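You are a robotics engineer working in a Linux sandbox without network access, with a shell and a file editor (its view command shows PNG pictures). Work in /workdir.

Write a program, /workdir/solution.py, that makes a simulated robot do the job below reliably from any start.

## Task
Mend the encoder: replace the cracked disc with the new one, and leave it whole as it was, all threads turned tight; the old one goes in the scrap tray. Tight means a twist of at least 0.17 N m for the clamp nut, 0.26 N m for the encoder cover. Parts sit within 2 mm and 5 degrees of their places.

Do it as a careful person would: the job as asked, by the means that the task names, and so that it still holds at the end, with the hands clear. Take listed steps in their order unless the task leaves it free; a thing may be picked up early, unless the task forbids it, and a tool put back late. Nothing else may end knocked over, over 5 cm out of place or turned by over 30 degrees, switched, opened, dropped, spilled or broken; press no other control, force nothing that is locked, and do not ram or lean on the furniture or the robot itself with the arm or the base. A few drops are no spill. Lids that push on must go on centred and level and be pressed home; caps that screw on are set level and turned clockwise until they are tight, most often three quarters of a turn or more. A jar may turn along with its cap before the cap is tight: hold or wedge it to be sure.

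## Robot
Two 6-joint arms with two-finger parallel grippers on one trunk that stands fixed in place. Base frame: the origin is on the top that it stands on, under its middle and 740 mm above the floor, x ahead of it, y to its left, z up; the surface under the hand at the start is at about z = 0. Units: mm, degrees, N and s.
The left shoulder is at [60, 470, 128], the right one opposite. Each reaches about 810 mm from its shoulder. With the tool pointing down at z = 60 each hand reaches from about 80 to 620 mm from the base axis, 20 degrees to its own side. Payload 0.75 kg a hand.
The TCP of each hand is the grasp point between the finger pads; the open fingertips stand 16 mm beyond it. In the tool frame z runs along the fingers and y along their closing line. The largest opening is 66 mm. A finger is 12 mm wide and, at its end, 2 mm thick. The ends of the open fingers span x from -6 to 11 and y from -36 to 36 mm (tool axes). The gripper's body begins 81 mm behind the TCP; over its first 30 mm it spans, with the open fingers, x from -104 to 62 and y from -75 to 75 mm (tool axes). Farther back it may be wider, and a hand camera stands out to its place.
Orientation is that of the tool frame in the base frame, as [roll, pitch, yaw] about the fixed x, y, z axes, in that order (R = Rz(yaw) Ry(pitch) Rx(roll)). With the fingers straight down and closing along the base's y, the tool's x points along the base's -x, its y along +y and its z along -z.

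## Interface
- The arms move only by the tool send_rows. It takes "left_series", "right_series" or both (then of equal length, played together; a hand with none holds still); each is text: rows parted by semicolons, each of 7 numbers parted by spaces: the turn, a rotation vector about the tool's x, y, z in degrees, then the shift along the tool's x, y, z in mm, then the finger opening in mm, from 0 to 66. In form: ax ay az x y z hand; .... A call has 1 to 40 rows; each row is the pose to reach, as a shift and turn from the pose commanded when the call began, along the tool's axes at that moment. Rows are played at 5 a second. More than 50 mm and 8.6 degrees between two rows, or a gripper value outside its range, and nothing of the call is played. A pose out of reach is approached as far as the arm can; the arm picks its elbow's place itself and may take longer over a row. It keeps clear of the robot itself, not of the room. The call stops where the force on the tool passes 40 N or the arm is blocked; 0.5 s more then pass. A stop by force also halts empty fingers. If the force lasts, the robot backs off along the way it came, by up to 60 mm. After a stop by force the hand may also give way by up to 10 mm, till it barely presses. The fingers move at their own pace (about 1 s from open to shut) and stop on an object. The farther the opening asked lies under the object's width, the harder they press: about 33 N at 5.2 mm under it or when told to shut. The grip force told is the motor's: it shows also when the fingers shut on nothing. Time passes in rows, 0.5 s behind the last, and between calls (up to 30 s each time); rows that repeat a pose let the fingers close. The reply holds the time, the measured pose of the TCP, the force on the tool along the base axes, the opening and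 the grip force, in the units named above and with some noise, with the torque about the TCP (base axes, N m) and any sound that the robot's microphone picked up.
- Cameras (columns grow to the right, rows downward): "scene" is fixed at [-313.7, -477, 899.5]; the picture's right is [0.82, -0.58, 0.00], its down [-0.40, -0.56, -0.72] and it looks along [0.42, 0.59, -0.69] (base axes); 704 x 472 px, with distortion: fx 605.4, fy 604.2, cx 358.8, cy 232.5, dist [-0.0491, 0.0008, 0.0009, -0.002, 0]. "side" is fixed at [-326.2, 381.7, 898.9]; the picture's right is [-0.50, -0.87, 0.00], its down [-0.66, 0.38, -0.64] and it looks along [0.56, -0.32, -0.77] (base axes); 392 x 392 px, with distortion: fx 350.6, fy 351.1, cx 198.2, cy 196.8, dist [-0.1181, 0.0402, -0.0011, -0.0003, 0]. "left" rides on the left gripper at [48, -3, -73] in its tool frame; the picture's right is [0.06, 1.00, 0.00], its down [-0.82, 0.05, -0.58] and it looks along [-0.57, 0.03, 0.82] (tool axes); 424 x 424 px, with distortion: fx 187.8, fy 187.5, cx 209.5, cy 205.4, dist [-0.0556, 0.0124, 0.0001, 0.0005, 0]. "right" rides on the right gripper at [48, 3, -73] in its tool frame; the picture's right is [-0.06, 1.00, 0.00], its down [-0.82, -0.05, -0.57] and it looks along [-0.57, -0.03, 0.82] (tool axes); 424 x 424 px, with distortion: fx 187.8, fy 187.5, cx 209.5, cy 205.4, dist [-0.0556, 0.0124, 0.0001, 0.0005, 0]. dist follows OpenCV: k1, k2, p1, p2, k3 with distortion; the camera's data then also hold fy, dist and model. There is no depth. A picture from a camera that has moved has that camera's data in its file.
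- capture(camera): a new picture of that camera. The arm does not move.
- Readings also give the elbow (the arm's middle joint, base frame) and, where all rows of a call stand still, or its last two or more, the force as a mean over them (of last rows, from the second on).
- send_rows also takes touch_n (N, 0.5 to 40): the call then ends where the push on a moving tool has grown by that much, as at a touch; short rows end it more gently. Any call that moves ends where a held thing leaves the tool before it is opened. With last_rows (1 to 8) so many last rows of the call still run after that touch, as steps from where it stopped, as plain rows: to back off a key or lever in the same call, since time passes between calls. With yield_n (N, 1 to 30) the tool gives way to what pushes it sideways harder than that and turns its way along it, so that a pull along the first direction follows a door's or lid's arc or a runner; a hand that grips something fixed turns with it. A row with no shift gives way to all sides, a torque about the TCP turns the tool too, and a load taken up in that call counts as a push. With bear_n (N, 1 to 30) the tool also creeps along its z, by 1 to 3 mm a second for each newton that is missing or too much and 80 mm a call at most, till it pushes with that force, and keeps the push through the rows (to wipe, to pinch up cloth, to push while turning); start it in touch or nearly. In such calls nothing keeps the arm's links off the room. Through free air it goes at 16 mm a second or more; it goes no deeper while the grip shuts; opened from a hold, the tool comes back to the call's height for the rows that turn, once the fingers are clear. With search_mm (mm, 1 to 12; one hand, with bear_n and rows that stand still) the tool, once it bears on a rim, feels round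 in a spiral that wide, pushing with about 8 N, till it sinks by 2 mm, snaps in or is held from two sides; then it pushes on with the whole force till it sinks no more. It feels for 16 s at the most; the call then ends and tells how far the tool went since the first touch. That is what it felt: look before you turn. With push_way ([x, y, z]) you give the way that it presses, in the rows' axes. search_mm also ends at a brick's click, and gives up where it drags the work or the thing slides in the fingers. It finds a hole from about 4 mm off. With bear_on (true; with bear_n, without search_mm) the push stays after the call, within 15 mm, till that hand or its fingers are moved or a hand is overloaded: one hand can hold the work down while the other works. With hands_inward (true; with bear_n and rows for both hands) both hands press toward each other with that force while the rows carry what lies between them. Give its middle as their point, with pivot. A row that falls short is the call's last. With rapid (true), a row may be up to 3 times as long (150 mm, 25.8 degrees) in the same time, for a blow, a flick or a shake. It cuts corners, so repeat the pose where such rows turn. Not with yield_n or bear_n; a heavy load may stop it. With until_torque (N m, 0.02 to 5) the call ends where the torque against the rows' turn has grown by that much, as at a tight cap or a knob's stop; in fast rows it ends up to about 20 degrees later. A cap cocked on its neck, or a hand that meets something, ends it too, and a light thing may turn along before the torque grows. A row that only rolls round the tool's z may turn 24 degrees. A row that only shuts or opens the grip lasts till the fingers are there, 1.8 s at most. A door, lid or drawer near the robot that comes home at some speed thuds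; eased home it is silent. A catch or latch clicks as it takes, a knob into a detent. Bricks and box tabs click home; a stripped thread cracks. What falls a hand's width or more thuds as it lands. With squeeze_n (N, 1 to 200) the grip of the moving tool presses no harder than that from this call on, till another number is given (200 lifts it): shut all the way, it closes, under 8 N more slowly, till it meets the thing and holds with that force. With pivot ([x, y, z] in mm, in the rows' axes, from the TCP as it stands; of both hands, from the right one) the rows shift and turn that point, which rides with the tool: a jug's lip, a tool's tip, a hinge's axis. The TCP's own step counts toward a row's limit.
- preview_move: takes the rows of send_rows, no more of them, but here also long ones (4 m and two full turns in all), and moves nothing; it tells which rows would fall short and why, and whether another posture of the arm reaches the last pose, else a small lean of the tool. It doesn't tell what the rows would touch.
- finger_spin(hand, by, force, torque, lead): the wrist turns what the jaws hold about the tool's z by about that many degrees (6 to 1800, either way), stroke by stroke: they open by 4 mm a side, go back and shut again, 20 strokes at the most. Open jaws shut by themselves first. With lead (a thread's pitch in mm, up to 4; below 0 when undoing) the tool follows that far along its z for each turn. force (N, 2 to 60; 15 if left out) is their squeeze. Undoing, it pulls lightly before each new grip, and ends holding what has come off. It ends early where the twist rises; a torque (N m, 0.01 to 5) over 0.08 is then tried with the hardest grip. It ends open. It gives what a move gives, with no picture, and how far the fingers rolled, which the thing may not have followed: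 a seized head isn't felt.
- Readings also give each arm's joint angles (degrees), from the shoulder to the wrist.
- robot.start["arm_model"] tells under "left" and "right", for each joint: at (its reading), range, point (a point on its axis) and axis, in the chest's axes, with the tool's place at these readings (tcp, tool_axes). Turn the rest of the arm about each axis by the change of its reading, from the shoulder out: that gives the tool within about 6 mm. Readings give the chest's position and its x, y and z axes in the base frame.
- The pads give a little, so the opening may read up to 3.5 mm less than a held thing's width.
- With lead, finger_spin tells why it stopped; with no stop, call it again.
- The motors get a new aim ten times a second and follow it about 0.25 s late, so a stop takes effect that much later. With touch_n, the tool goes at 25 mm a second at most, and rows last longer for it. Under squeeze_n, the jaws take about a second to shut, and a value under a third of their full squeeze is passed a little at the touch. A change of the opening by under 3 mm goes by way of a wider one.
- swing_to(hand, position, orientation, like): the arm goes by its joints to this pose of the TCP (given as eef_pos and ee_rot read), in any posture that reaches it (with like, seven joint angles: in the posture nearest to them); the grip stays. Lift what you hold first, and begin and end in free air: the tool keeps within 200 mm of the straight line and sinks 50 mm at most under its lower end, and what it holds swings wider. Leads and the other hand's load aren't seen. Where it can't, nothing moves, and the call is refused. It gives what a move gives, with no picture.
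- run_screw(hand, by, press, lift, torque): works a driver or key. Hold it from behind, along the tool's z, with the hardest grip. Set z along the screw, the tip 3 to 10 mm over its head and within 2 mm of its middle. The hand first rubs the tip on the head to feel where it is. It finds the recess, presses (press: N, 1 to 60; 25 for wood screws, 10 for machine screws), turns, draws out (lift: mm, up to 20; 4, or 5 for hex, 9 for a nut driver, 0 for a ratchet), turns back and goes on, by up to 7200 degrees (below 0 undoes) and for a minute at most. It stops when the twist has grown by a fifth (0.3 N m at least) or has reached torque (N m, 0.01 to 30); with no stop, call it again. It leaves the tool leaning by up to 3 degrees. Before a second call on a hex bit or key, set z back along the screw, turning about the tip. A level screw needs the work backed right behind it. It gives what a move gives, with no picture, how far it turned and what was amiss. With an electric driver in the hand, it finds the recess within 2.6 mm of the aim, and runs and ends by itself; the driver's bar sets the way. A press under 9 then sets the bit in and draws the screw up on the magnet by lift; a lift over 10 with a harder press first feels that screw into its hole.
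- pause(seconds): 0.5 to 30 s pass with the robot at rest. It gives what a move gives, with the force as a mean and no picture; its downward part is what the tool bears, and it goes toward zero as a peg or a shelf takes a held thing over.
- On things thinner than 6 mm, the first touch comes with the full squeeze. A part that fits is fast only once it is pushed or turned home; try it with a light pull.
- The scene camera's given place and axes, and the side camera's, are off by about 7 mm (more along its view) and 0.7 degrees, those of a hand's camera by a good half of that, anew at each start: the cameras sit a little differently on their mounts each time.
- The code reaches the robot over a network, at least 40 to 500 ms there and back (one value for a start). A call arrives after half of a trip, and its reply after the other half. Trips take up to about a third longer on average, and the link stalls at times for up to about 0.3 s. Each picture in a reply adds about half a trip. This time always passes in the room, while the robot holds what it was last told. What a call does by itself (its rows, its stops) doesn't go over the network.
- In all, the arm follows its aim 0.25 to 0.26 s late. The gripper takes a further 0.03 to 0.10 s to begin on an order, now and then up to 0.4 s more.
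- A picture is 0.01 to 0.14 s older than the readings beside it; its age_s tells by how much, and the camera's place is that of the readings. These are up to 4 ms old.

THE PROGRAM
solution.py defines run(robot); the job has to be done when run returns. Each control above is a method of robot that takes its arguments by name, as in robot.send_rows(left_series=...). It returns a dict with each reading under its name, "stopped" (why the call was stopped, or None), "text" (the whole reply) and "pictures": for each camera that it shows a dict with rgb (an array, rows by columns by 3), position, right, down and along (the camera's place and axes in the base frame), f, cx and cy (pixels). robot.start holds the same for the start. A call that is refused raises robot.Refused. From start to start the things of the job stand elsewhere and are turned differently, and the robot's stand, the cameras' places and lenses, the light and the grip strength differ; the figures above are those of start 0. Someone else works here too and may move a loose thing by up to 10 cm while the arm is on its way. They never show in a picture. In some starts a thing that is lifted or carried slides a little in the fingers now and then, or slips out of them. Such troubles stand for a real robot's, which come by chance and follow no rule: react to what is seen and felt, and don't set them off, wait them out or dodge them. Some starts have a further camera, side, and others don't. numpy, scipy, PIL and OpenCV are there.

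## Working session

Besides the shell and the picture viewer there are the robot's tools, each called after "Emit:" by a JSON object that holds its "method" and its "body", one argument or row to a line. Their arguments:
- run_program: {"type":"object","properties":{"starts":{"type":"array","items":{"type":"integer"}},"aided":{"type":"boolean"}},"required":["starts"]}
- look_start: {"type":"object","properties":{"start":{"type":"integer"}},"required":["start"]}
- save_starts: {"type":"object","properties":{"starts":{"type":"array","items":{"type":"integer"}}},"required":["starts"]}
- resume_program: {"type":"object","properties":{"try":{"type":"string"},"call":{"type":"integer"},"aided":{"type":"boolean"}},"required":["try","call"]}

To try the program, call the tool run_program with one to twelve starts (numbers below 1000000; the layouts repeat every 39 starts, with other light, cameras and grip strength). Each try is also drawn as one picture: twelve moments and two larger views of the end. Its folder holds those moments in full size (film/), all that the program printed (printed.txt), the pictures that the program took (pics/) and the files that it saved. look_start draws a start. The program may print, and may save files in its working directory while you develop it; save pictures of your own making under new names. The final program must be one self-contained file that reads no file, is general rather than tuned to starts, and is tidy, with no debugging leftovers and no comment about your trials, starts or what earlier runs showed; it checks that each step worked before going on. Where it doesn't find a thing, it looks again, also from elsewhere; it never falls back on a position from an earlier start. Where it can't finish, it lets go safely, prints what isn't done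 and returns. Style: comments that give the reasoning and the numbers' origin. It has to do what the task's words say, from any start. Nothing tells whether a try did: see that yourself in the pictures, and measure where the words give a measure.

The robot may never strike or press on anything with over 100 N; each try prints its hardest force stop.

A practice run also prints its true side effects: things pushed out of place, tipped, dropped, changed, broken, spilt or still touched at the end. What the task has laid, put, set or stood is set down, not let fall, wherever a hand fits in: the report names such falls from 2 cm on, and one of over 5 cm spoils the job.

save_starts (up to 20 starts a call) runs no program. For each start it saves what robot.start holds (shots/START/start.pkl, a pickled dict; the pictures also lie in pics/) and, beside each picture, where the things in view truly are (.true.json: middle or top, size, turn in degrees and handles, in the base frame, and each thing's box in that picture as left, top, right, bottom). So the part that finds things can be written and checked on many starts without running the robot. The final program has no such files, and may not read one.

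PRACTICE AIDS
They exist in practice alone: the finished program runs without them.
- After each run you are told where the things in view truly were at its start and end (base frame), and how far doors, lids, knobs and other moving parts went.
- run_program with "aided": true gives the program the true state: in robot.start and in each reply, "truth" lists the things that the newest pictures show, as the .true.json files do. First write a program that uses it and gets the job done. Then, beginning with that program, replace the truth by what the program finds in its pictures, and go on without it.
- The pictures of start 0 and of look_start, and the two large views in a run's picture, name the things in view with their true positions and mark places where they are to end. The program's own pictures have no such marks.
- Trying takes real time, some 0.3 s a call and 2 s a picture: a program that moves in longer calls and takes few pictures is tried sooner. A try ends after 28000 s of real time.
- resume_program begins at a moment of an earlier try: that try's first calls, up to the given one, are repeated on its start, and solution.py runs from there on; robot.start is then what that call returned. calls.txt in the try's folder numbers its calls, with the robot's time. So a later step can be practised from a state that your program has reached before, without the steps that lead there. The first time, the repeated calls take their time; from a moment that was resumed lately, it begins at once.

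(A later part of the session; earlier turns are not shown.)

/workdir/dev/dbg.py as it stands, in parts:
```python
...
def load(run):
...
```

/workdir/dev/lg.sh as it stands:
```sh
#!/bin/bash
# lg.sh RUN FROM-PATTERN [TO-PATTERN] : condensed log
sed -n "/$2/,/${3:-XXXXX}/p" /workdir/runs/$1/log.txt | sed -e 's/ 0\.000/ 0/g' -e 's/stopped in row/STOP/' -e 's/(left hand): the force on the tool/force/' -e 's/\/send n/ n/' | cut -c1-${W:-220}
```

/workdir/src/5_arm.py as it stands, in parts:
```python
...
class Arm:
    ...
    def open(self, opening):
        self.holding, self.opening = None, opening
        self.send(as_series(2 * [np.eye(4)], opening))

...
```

```bash
cd /workdir; for s in 1 2 4 5 6; do echo "--- $s"; grep -n 'OLD m=' runs/021_start$s/log.txt | cut -c1-150 | head -7; done; dev/lg.sh 021_start1 '=== scrap' | grep -B12 -A3 'slipped' | cut -c1-200
```

```text
--- 1
275:   fit p30 see_fitted OLD m=0.77 at [173.01 140.46  65.76] d [-0.08 -0.18 -0.23] rot [0.   0.13 0.  ] tilt 0.2
279:   fit p31 see_fitted OLD m=0.48 at [173.34 141.11  65.65] d [-0.11 -0.2  -1.05] rot [-0.29  0.14  0.  ] tilt 0.7
292:   fit p32 see_fitted OLD m=0.77 at [172.96 140.13  65.72] d [-0.23 -0.39  0.09] rot [ 0.06  0.14 -0.  ] tilt 0.2
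296:   fit p33 see_fitted OLD m=0.44 at [173.19 140.97  65.96] d [-0.35 -0.19 -0.79] rot [-0.31  0.23 -0.  ] tilt 0.6
308:   fit p34 see_fitted OLD m=0.75 at [172.79 140.08  65.61] d [-0.24 -0.47 -0.29] rot [0.06 0.06 0.  ] tilt 0.2
312:   fit p35 see_fitted OLD m=0.52 at [173.46 140.64  65.9 ] d [-0.09 -0.5  -0.7 ] rot [-0.09  0.23  0.  ] tilt 0.4
328:   fit p36 see_fitted OLD m=0.72 at [172.76 139.9   65.45] d [ 0.1  -0.14 -0.07] rot [-0.07  0.2  -0.  ] tilt 0.3
--- 2
263:   fit p30 see_fitted OLD m=0.67 at [173.66 136.05  67.79] d [ 0.06 -0.31 -0.1 ] rot [ 0.02  0.05 -0.  ] tilt 0.2
267:   fit p31 see_fitted OLD m=0.44 at [174.   136.04  69.75] d [ 0.41 -0.24  2.  ] rot [ 0.14  0.24 -0.  ] tilt 0.1
279:   fit p32 see_fitted OLD m=0.65 at [173.78 136.24  68.  ] d [ 0.02 -0.28  0.28] rot [0.04 0.04 0.  ] tilt 0.3
283:   fit p33 see_fitted OLD m=0.40 at [174.11 136.24  69.43] d [ 0.43 -0.24  1.42] rot [ 0.18  0.26 -0.  ] tilt 0.0
296:   fit p34 see_fitted OLD m=0.70 at [173.68 136.45  67.85] d [-0.12 -0.23 -0.12] rot [0.05 0.06 0.  ] tilt 0.2
300:   fit p35 see_fitted OLD m=0.46 at [173.45 136.32  67.61] d [-0.15 -0.14 -0.04] rot [-0.36 -0.04 -0.  ] tilt 0.6
312:   fit p36 see_fitted OLD m=0.66 at [173.88 136.15  67.63] d [ 0.03 -0.33 -0.31] rot [0.07 0.03 0.  ] tilt 0.2
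--- 4
249:   fit p30 see_fitted OLD m=0.75 at [180.16 144.06  64.81] d [ 0.   -0.47 -1.28] rot [ 0.1   0.15 -0.  ] tilt 0.1
253:   fit p31 see_fitted OLD m=0.42 at [179.61 144.46  65.34] d [-0.02 -0.14  0.13] rot [-0.4  -0.13 -0.  ] tilt 0.7
266:   fit p32 see_fitted OLD m=0.75 at [179.76 144.11  64.56] d [-0.19 -0.51  0.24] rot [ 0.   0.1 -0. ] tilt 0.2
270:   fit p33 see_fitted OLD m=0.46 at [179.71 143.92  64.89] d [-0.03 -0.78 -0.46] rot [ 0.19  0.02 -0.  ] tilt 0.2
283:   fit p34 see_fitted OLD m=0.75 at [179.84 144.01  64.74] d [-0.19 -0.69 -0.14] rot [ 0.13  0.16 -0.  ] tilt 0.1
287:   fit p35 see_fitted OLD m=0.43 at [179.87 144.65  65.66] d [ 0.02 -0.28  0.51] rot [ 0.07  0.12 -0.  ] tilt 0.2
300:   fit p36 see_fitted OLD m=0.78 at [179.9  144.17  65.  ] d [-0.02 -0.59  0.33] rot [0.04 0.1  0.  ] tilt 0.2
--- 5
274:   fit p30 see_fitted OLD m=0.68 at [168.78 135.38  66.37] d [ 0.21 -0.41 -0.7 ] rot [0.11 0.09 0.  ] tilt 0.1
278:   fit p31 see_fitted OLD m=0.53 at [169.18 135.01  66.57] d [ 0.35 -0.52 -0.68] rot [-0.04  0.06  0.  ] tilt 0.1
290:   fit p32 see_held OLD m=0.67 at [169.42 136.68 151.  ] d [ 0.02 -0.02 -2.01] rot [-0.02  1.32  0.  ] tilt 1.6
311:   fit p34 see_held OLD m=0.55 at [208.13 -78.27  46.76] d [ 1.04  0.03 -0.73] rot [-0.63  0.03 -0.  ] tilt 0.7
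320:   fit p35 fit_lying OLD m=0.69 at [208.18 -80.21   0.57] d [ 0.89 -1.45 -2.24] rot [-0.6   0.76  0.  ] tilt 1.0
--- 6
263:   fit p30 see_fitted OLD m=0.76 at [185.06 136.96  67.1 ] d [ 0.16 -0.45 -0.52] rot [0.04 0.11 0.  ] tilt 0.3
267:   fit p31 see_fitted OLD m=0.62 at [185.29 136.8   67.34] d [ 0.1  -0.58 -0.57] rot [ 0.45  0.03 -0.  ] tilt 0.5
277:   fit p32 see_held OLD m=0.76 at [183.66 135.98 149.88] d [-0.18 -0.03 -0.89] rot [0.02 1.   0.  ] tilt 1.1
296:   fit p34 see_held OLD m=0.71 at [225.28 -72.17  51.66] d [ 0.75  0.15 -1.07] rot [-0.6   0.81 -0.  ] tilt 0.8
305:   fit p35 fit_lying OLD m=0.73 at [224.78 -75.42   0.81] d [-1.07 -0.22 -2.05] rot [1.01 0.8  0.  ] tilt 1.3
   fit p34 see_encoder HOUS m=0.97 at [173.29 140.32  -1.95] d [-0.68 -0.51 -0.84] rot [-0.19 -0.22  0.27] tilt 0.3
   fit p34 see_fitted OLD m=0.75 at [172.79 140.08  65.61] d [-0.24 -0.47 -0.29] rot [0.06 0.06 0.  ] tilt 0.2
      height old disc 67.56
c166 t300.1 lower/go n20 [0.078 0.410 0.604 1.524 0.108 47.960 37.000] {'touch_n': 8} [173.8, 136.6, 85.2] q6 2.9 F [-1.5, 0.6, 4.9] Mz 0.02 w 36.8 0.1  
   fit p35 see_encoder HOUS m=0.93 at [173.98 140.78  -0.96] d [0.69 0.46 0.98] rot [-0.3  -0.36  0.4 ] tilt 0.5
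   fit p35 see_fitted OLD m=0.52 at [173.46 140.64  65.9 ] d [-0.09 -0.5  -0.7 ] rot [-0.09  0.23  0.  ] tilt 0.4
      height old disc 66.86
   truth cracked disc [175.0, 140.0, 76.0] tilt 0 yaw -89.0
c168 t302.0 fetch/close_on n3 [0.000 0 0 0 0 0 0]  [174.1, 137.0, 85.2] q6 2.9 F [-0.1, 0.3, 4.9] Mz 0.01 w 20.9 32.8  
=== lift old disc (call 168)
   truth cracked disc [175.0, 140.0, 76.0] tilt 0 yaw -86.0
c169 t304.9 lift/go n10 [0.060 -1.402 -0.015 -3.312 -0.177 -49.706 0]  [172.9, 139.4, 123.6] q6 2.9 F [1.0, 0.3, 0.2] Mz -0.03 w 0.0 26.2 STOP 10 (left hand): the held thing left the tool; the command
>>> Mishap: the old disc slipped out of the fingers.
=== back_off (call 169)
c170 t306.3 back_off/open n2 [0.000 0 0 0 0 0 16.000]  [173.0, 139.5, 123.6] q6 2.9 F [0.5, -1.0, 0.2] Mz -0.01 w 15.9 0.0  
c171 t308.4 back_off/go n7 [-0.015 -0.013 -0.055 -0.112 0.017 -45.156 16.000]  [172.1, 141.1, 161.2] q6 2.9 F [0.0, -1.0, -3.0] Mz -0.07 w 15.9 0.1  
```

```bash
cd /workdir && python - <<'EOF'
import pickle,numpy as np,cv2
ims=[]
for st in (1,2,4,5,6):
    D=pickle.load(open(f'runs/021_start{st}/dbg.pkl','rb'))
    fs=[f for f in D['fits'] if f['name']=='OLD']
    for f in (fs[0],min(fs[1:6],key=lambda f:f['match'])):
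        c=np.clip(f['px'].mean(0).astype(int),75,349); z=2
        im=cv2.resize(np.asarray(D['pics'][f['pic']]['rgb'])[c[1]-75:c[1]+75,c[0]-75:c[0]+75],None,fx=z,fy=z,interpolation=cv2.INTER_CUBIC)
        for p in f['px'][::2]: cv2.circle(im,tuple(np.round(((p-c+75.5)*z-.5)*4).astype(int).tolist()),4,(0,255,0),-1,cv2.LINE_AA,2)
        cv2.putText(im,f"s{st} p{f['pic']} {f['match']:.2f}",(3,14),0,.5,(255,0,255),1); ims.append(im)
cv2.imwrite('/tmp/m.png',np.vstack([np.hstack(ims[0::2]),np.hstack(ims[1::2])])[...,::-1])
EOF
```

```text
(no output)
```

View /tmp/m.png

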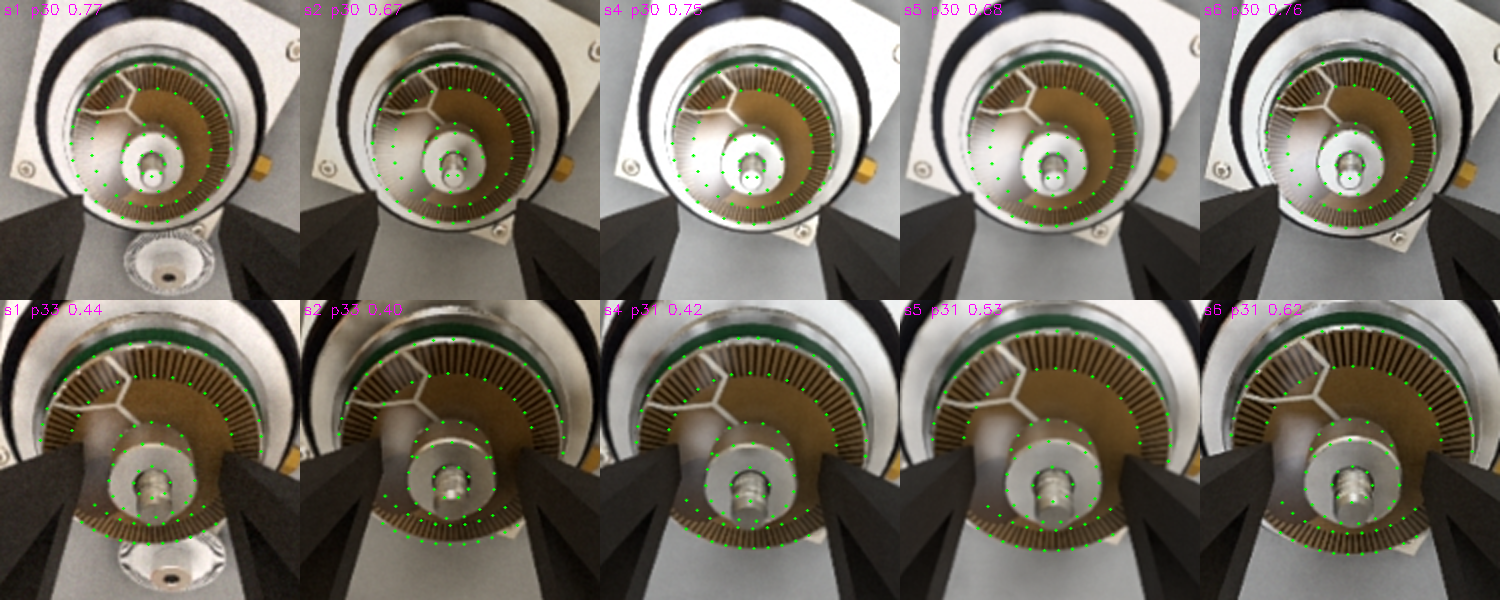

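```bash
cd /workdir && dev/lg.sh 021_start4 '=== fetch new disc' | grep -v 'move/go\|m=0.[0-3]' | head -75 | cut -c1-210
```

```text
=== fetch new disc (call 172)
c173 t309.5 fetch/open n2 [0.000 0 0 0 0 0 37.000]  [213.8, -77.7, 66.2] q6 1.2 F [0.3, -2.3, -2.7] Mz -0.01 w 36.8 0.0  
      move miss [ 1.16 -0.12 -5.02] tilt 0.44 within 6.0
      move miss [3.23 0.75 3.75] tilt 0.52 within 6.0
   fit p42 fit_lying DISC m=0.69 at [189.31 420.58  -2.2 ] d [-0.69  0.58  0.5 ] rot [-0.89  1.55  0.  ] tilt 1.8
      move miss [-0.17  0.33 -0.71] tilt 0.22 within 6.0
   fit p43 fit_lying DISC m=0.76 at [189.69 420.43  -2.76] d [ 0.39 -0.15 -0.56] rot [ 0.95 -1.26 -0.  ] tilt 0.3
c181 t327.4 lower/go n20 [-1.972 -0.736 -0.474 0.267 2.403 46.585 37.000] {'touch_n': 8} [190.5, 412.5, 20.7] q6 0.7 F [0.8, 0.5, 2.5] Mz 0.0 w 36.8 0.0  
   fit p44 fit_lying DISC m=0.83 at [189.78 420.45  -2.02] d [0.09 0.02 0.74] rot [ 0.13  0.16 -0.  ] tilt 0.5
c183 t329.7 fetch/close_on n3 [0.000 0 0 0 0 0 0]  [190.0, 412.8, 19.9] q6 0.7 F [-0.6, 1.0, 5.2] Mz -0.06 w 20.9 32.5  
=== lift new disc (call 183)
   truth new disc [191.0, 416.0, 35.0] tilt 1 yaw -87.0
c184 t331.8 lift/go n7 [0.215 -1.258 0.128 -4.805 -1.896 -30.287 0]  [191.0, 411.9, 47.1] q6 1.5 F [0.6, 0.8, -2.5] Mz -0.06 w 20.9 33.0  
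   truth new disc [189.0, 415.0, 160.0] tilt 18 yaw -89.0
      move miss [ 0.63 -1.01 -0.29] tilt 0.50 within 6.0
   fit p45 see_held DISC m=0.60 at [193.34 418.65 145.4 ] d [-3.78 -0.03  3.92] rot [ 0.13 -0.02  0.  ] tilt 0.5
      in hand [-0.78 -0.03 25.42] [0.13 0.02 0.  ]
=== put_on new disc (call 186)
   truth new disc [174.0, 145.0, 157.0] tilt 17 yaw -138.0
      move miss [0.74 0.35 2.47] tilt 0.95 within 6.0
   truth new disc [174.0, 145.0, 158.0] tilt 17 yaw -138.0
   fit p46 see_held DISC m=0.54 at [180.33 147.31 143.1 ] d [ 0.39  0.05 -0.69] rot [0.48 0.21 0.  ] tilt 0.6
      in hand [-0.39  0.03 24.73] [ 0.61 -0.19  0.  ]
   fit p46 see_encoder HOUS m=1.00 at [180.09 144.16  -2.68] d [-0.14 -0.18 -1.08] rot [-0.16 -0.13  0.08] tilt 0.2
   truth new disc [173.0, 143.0, 123.0] tilt 18 yaw -138.0
      move miss [-0.5  -1.15  1.38] tilt 0.36 within 2
   fit p47 see_held DISC m=0.52 at [179.   144.95 109.04] d [ 0.1   0.06 -0.19] rot [-0.08  0.16 -0.  ] tilt 0.3
      in hand [-0.29  0.08 24.55] [ 0.53 -0.35  0.  ]
   fit p47 see_encoder HOUS m=0.97 at [180.03 144.37  -1.99] d [-0.06  0.21  0.69] rot [-0.16 -0.16  0.13] tilt 0.2
   truth new disc [173.0, 144.0, 113.0] tilt 18 yaw -137.0
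   truth new disc [175.0, 143.0, 112.0] tilt 18 yaw -138.0
   truth new disc [174.0, 144.0, 115.0] tilt 18 yaw -138.0
      move miss [ 0.59  0.39 -0.03] tilt 0.07 within 0.8
   fit p48 see_held DISC m=0.52 at [179.95 146.28 101.13] d [-0.   -0.02  0.  ] rot [ 0.05 -0.01  0.  ] tilt 0.3
      in hand [-0.29  0.06 24.55] [ 0.58 -0.34  0.  ]
   fit p48 see_encoder HOUS m=0.94 at [179.99 144.4   -1.28] d [-0.04  0.03  0.71] rot [-0.23 -0.12  0.12] tilt 0.3
   truth new disc [174.0, 142.0, 118.0] tilt 18 yaw -138.0
   truth new disc [174.0, 142.0, 117.0] tilt 19 yaw -138.0
   truth new disc [174.0, 145.0, 116.0] tilt 18 yaw -138.0
   truth new disc [174.0, 143.0, 116.0] tilt 19 yaw -138.0
      move miss [-0.49  0.24  0.12] tilt 0.27 within 0.8
   fit p49 see_held DISC m=0.55 at [180.29 145.01 101.9 ] d [-0.06 -0.02  0.11] rot [-0.05 -0.1  -0.  ] tilt 0.7
      in hand [-0.35  0.04 24.66] [ 0.52 -0.24  0.  ]
   fit p49 see_encoder HOUS m=0.98 at [180.12 144.15  -2.12] d [ 0.12 -0.25 -0.84] rot [-0.22 -0.15  0.1 ] tilt 0.3
   truth new disc [174.0, 142.0, 98.0] tilt 19 yaw -138.0
c200 t353.2 lower/go n18 [-0.340 1.266 -0.317 4.107 1.715 46.885 0] {'touch_n': 8} [171.2, 140.8, 111.5] q6 1.8 F [-0.2, -0.3, -2.6] Mz -0.06 w 20.9 33.3 STOP 11 force changed by as much as was asked; the comma
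   truth new disc [174.0, 142.0, 97.0] tilt 19 yaw -138.0
c201 t354.9 lower/go n11 [0.152 0.827 -0.252 1.319 3.694 22.236 0] {'touch_n': 8} [171.3, 140.7, 111.1] q6 1.8 F [0.4, 0.1, -1.2] Mz 0.01 w 20.9 32.9 STOP 5 force changed by as much as was asked; the commanded 
>>> Mishap: the new disc didn't slide on.
=== back_off (call 201)
   truth new disc [174.0, 142.0, 148.0] tilt 18 yaw -137.0
c202 t356.9 back_off/go n7 [0.209 -1.650 0.464 -3.383 -2.376 -56.142 0]  [170.7, 140.9, 161.9] q6 1.7 F [-0.5, -0.6, -3.3] Mz -0.02 w 20.9 32.4  
   truth new disc [175.0, 139.0, 164.0] tilt 19 yaw -138.0
c203 t358.2 back_off/go n3 [0.092 -0.616 0.125 -3.113 -0.915 -16.734 0]  [171.5, 138.0, 177.8] q6 1.4 F [0.4, -0.7, -3.1] Mz 0.02 w 20.9 33.2  
=== fetch new disc (call 203)
=== put_on new disc (call 203)
   truth new disc [174.0, 140.0, 160.0] tilt 19 yaw -138.0
      move miss [-3.32 -0.8  -4.39] tilt 0.77 within 6.0
   fit p50 see_held DISC m=0.54 at [180.33 141.81 145.06] d [-0.09 -0.02  0.2 ] rot [ 0.23 -0.2   0.  ] tilt 1.3
      in hand [-0.43  0.02 24.86] [ 0.75 -0.04  0.  ]
   fit p50 see_encoder HOUS m=0.97 at [179.9  144.42  -2.38] d [-0.22  0.27 -0.26] rot [-0.13  0.02  0.06] tilt 0.1
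   truth new disc [174.0, 143.0, 125.0] tilt 18 yaw -138.0
      move miss [-0.1  -0.69  0.48] tilt 0.24 within 2
   fit p51 see_held DISC m=0.55 at [179.66 145.72 110.76] d [ 0.18  0.06 -0.42] rot [-0.21  0.42 -0.  ] tilt 0.3
      in hand [-0.25  0.08 24.44] [ 0.54 -0.46  0.  ]
   fit p51 see_encoder HOUS m=0.97 at [180.   144.38  -2.03] d [ 0.1  -0.04  0.35] rot [-0.18 -0.16  0.1 ] tilt 0.2
   truth new disc [174.0, 143.0, 114.0] tilt 18 yaw -138.0
      move miss [-0.17  0.24  0.92] tilt 0.28 within 0.8
   truth new disc [174.0, 143.0, 114.0] tilt 18 yaw -137.0
   fit p52 see_held DISC m=0.55 at [180.24 145.47  99.96] d [-0.08 -0.03  0.14] rot [-0.12 -0.1  -0.  ] tilt 0.3
      in hand [-0.33  0.05 24.58] [ 0.42 -0.36  0.  ]
   fit p52 see_encoder HOUS m=0.98 at [180.05 144.47  -2.33] d [ 0.05  0.08 -0.3 ] rot [-0.23 -0.09  0.06] tilt 0.2
   truth new disc [174.0, 142.0, 97.0] tilt 19 yaw -137.0
c210 t365.9 lower/go n17 [0.203 0.065 0.114 0.105 1.959 40.577 0] {'touch_n': 8} [171.5, 140.5, 110.9] q6 1.7 F [-1.2, 0.4, 0.7] Mz -0.01 w 20.9 33.0 STOP 10 force changed by as much as was asked; the commanded
c211 t367.4 lower/go n11 [-0.298 0.444 0.318 2.018 2.026 21.965 0] {'touch_n': 8} [171.5, 140.5, 110.8] q6 1.7 F [-0.2, -0.3, 1.8] Mz 0.02 w 20.9 32.5 STOP 4 force changed by as much as was asked; the commanded
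```

```bash
cd /workdir && dev/lg.sh 021_start6 '=== fetch new disc' | grep -v 'move/go\|m=0.[0-3]' | head -24 | cut -c1-210; echo; dev/lg.sh 021_start5 '=== fetch new disc' '=== fetch clamp' | grep -v 'move/go\|m=0.[0-3]\|move miss\|see_encoder' | head -62 | cut -c1-190
```

```text
=== fetch new disc (call 155)
c156 t322.2 fetch/open n2 [0.000 0 0 0 0 0 37.000]  [224.6, -69.3, 70.5] q6 0.1 F [0.9, -0.8, -2.3] Mz -0.09 w 36.8 0.1  
      move miss [ 0.74  0.28 -5.1 ] tilt 1.00 within 6.0
      move miss [2.93 0.89 1.3 ] tilt 0.13 within 6.0
   fit p36 fit_lying DISC m=0.69 at [202.   368.5    8.06] d [0.   2.5  8.85] rot [ 5.24 -8.03  0.  ] tilt 9.6
c162 t334.9 travel/roll n5 [0 0 83.259 0 0 -0.000 37]  [191.1, 376.7, 166.4] q6 -82.5 F [-0.5, 0.5, -1.7] Mz 0.04 w 36.8 0.3  
      move miss [ 1.16 -0.41 -1.88] tilt 0.73 within 6.0
      move miss [ 1.72  0.24 -1.22] tilt 0.23 within 6.0
   fit p37 fit_lying DISC m=0.79 at [200.65 369.7   10.1 ] d [-1.35  1.2   2.03] rot [ 2.45 -1.8  -0.  ] tilt 12.5
      move miss [ 1.33 -0.15  1.06] tilt 0.13 within 2
c167 t345.9 lower/go n19 [0.732 0.012 0.130 -0.859 -4.057 48.167 37.000] {'touch_n': 8} [184.0, 371.8, 55.8] q6 -76.6 F [-0.4, 0.0, 2.7] Mz -0.02 w 36.8 0.1  ["left hand out of reach, approached as far as the a
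>>> Mishap: the fingers met something on their way to the new disc.
=== back_off (call 167)
c168 t347.4 back_off/open n2 [0.000 0 0 0 0 0 52.800]  [185.4, 371.8, 55.2] q6 -75.9 F [1.6, -5.3, 0.4] Mz 0.17 w 52.5 0.1  
c169 t349.7 back_off/go n7 [-1.606 -0.326 -0.463 11.170 3.734 -49.736 52.800]  [185.0, 371.9, 100.0] q6 -79.7 F [-0.7, -0.4, -2.3] Mz 0.02 w 52.8 0.1  
c170 t352.1 back_off/go n7 [-0.389 -0.320 -0.001 15.391 -2.489 -67.257 52.800]  [184.5, 371.0, 169.1] q6 -83.2 F [-1.8, -0.2, -2.1] Mz 0.04 w 52.8 0.0  
=== fetch new disc (call 170)
c171 t353.6 fetch/open n2 [0.000 0 0 0 0 0 37.000]  [184.3, 371.1, 169.3] q6 -83.6 F [-0.9, -0.7, -2.8] Mz 0.03 w 36.8 0.1  
c172 t355.5 travel/roll n5 [0 0 -83.424 0 0 -0.000 37]  [184.5, 371.6, 170.4] q6 -1.0 F [-1.3, 2.2, -1.8] Mz -0.06 w 36.8 0.1  
      move miss [-0.96 -0.02  0.59] tilt 0.33 within 6.0
   fit p38 fit_lying DISC m=0.69 at [201.94 368.28   7.81] d [-0.06  2.28  8.6 ] rot [ 5.43 -8.02  0.  ] tilt 9.7
c176 t361.7 travel/roll n5 [0 0 83.656 0 0 -0.000 37]  [192.9, 375.8, 167.2] q6 -82.8 F [-2.3, -0.7, -1.9] Mz 0.07 w 36.8 0.0  
      move miss [ 1.07 -0.76 -1.6 ] tilt 0.86 within 6.0
      move miss [ 0.64 -0.55 -0.6 ] tilt 0.38 within 6.0

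=== fetch new disc (call 163)
c164 t275.4 fetch/open n2 [0.000 0 0 0 0 0 37.000]  [211.2, -86.0, 72.3] q6 -1.4 F [1.2, -3.3, -2.0] Mz -0.05 w 36.7 0.0  
   fit p36 fit_lying DISC m=0.66 at [107.38 220.33   5.76] d [-0.62  0.33  6.95] rot [-8.49  9.57 -0.  ] tilt 12.8
   fit p36 fit_lying DISC m=0.58 at [209.38 -87.3   -2.04] d [-0.62 -1.3  -0.85] rot [-0.04 -1.36 -0.  ] tilt 1.4
   fit p37 fit_lying DISC m=0.79 at [108.01 221.22   6.98] d [0.64 0.89 1.22] rot [-1.49  2.06  0.  ] tilt 15.3
c174 t295.4 lower/go n19 [-0.333 0.857 0.578 8.330 2.441 47.945 37.000] {'touch_n': 8} [120.4, 221.1, 26.3] q6 15.1 F [1.0, -1.1, 2.5] Mz 0.03 w 36.7 0.0  
   fit p38 fit_lying DISC m=0.84 at [108.54 221.05   6.76] d [ 0.53 -0.17 -0.22] rot [ 0.14 -0.27 -0.  ] tilt 15.0
   truth new disc [116.0, 227.0, 15.0] tilt 15 yaw 73.0
c179 t300.9 fetch/close_on n3 [0.000 0 0 0 0 0 0]  [120.2, 219.9, 28.4] q6 16.7 F [-1.0, 1.7, 1.4] Mz -0.01 w 20.7 32.0  
=== lift new disc (call 179)
   truth new disc [117.0, 226.0, 41.0] tilt 15 yaw 73.0
c180 t302.9 lift/go n7 [0.120 -0.161 -0.105 1.150 -7.972 -25.974 0]  [121.0, 219.5, 53.8] q6 20.1 F [0.6, 0.3, -2.4] Mz 0.01 w 20.7 32.0  
   truth new disc [117.0, 227.0, 157.0] tilt 15 yaw 73.0
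   fit p39 see_held DISC m=0.84 at [110.55 222.04 149.14] d [ 0.91  0.08 -0.21] rot [-0.82 -0.24 -0.  ] tilt 14.4
      in hand [ 3.91  0.08 21.29] [-0.82  0.24 -0.  ]
=== put_on new disc (call 182)
   truth new disc [173.0, 140.0, 156.0] tilt 1 yaw 33.0
   fit p40 see_held DISC m=0.62 at [167.95 134.85 148.09] d [ 0.24  0.02 -0.8 ] rot [-0.16  0.65 -0.  ] tilt 1.5
      in hand [ 4.15  0.09 20.49] [-0.98 -0.4   0.  ]
   truth new disc [175.0, 138.0, 118.0] tilt 1 yaw 32.0
   fit p41 see_held DISC m=0.65 at [168.93 133.37 109.87] d [-0.06 -0.01  0.18] rot [ 0.01 -0.19  0.  ] tilt 0.1
      in hand [ 4.1   0.08 20.67] [-0.97 -0.21  0.  ]
   truth new disc [176.0, 140.0, 110.0] tilt 1 yaw 32.0
   truth new disc [175.0, 139.0, 110.0] tilt 1 yaw 32.0
   fit p42 see_held DISC m=0.66 at [169.68 134.37 101.94] d [-0.    0.01  0.06] rot [ 0.04  0.02 -0.  ] tilt 0.2
      in hand [ 4.1   0.09 20.73] [-0.93 -0.23 -0.  ]
   truth new disc [174.0, 140.0, 109.0] tilt 0 yaw 32.0
   truth new disc [174.0, 139.0, 110.0] tilt 1 yaw 32.0
   truth new disc [175.0, 139.0, 110.0] tilt 1 yaw 32.0
   fit p43 see_held DISC m=0.68 at [169.43 134.65 101.98] d [ 0.02  0.01 -0.05] rot [-0.07 -0.02  0.  ] tilt 0.1
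      in hand [ 4.11  0.1  20.68] [-1.   -0.21  0.  ]
   truth new disc [176.0, 140.0, 110.0] tilt 0 yaw 32.0
   truth new disc [175.0, 137.0, 113.0] tilt 1 yaw 32.0
   truth new disc [176.0, 139.0, 110.0] tilt 1 yaw 32.0
   fit p44 see_held DISC m=0.68 at [169.86 134.13 101.29] d [-0.02 -0.01  0.06] rot [ 0.04 -0.06  0.  ] tilt 0.4
      in hand [ 4.09  0.09 20.74] [-0.96 -0.14  0.  ]
   truth new disc [176.0, 139.0, 113.0] tilt 1 yaw 32.0
   fit p45 see_held DISC m=0.66 at [169.87 134.23 104.14] d [-0.01  0.   -0.05] rot [-0.07  0.02 -0.  ] tilt 0.2
      in hand [ 4.09  0.09 20.69] [-1.03 -0.16 -0.  ]
   truth new disc [175.0, 139.0, 104.0] tilt 1 yaw 32.0
c200 t325.1 lower/go n18 [0.192 1.468 0.530 7.443 -0.173 50.665 0] {'touch_n': 8} [173.2, 127.3, 118.1] q6 -1.9 F [-1.2, 0.1, 0.0] Mz 0.02 w 20.7 31.3 STOP 6 force changed by as much as was 
   truth new disc [175.0, 140.0, 103.0] tilt 3 yaw 32.0
c201 t326.7 lower/go n15 [-0.274 -0.547 0.946 1.231 -2.080 32.918 0] {'touch_n': 8} [172.8, 128.2, 116.9] q6 -2.0 F [-0.8, 3.2, -1.1] Mz 0.03 w 20.7 32.1 STOP 5 force changed by as much as w
   truth new disc [176.0, 139.0, 102.0] tilt 3 yaw 32.0
c202 t328.3 lower/go n15 [-0.092 -0.755 0.367 0.146 0.286 31.718 0] {'touch_n': 8} [173.5, 127.0, 116.4] q6 -2.0 F [-0.2, 0.6, 1.0] Mz -0.06 w 20.7 31.8 STOP 5 force changed by as much as wa
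>>> Mishap: the new disc didn't slide on.
=== back_off (call 202)
   truth new disc [176.0, 139.0, 151.0] tilt 2 yaw 31.0
c203 t330.3 back_off/go n7 [-0.112 -1.658 -0.624 -4.681 -0.209 -56.224 0]  [173.8, 126.7, 165.0] q6 -1.9 F [-0.2, 0.5, -2.5] Mz -0.07 w 20.7 32.0  
   truth new disc [176.0, 138.0, 162.0] tilt 2 yaw 32.0
c204 t331.5 back_off/go n3 [-0.055 -0.603 0.006 -0.620 0.052 -10.686 0]  [173.9, 126.4, 176.8] q6 -1.4 F [1.1, 0.0, -2.9] Mz -0.05 w 20.7 31.9  
=== fetch new disc (call 204)
=== put_on new disc (call 204)
   truth new disc [174.0, 138.0, 156.0] tilt 2 yaw 31.0
   truth new disc [174.0, 139.0, 150.0] tilt 3 yaw 31.0
   fit p46 see_held DISC m=0.63 at [168.89 134.64 141.86] d [ 0.66  0.05 -0.32] rot [ 0.07  3.22 -0.  ] tilt 3.1
      in hand [ 4.75  0.14 20.37] [-0.96 -3.38 -0.  ]
   truth new disc [176.0, 140.0, 119.0] tilt 0 yaw 32.0
   fit p47 see_held DISC m=0.65 at [170.14 135.12 110.33] d [-0.08  0.01  0.14] rot [-0.43 -0.25  0.  ] tilt 0.7
      in hand [ 4.67  0.15 20.51] [-1.39 -3.13  0.  ]
   truth new disc [178.0, 142.0, 110.0] tilt 1 yaw 32.0
   truth new disc [177.0, 141.0, 109.0] tilt 1 yaw 31.0
```

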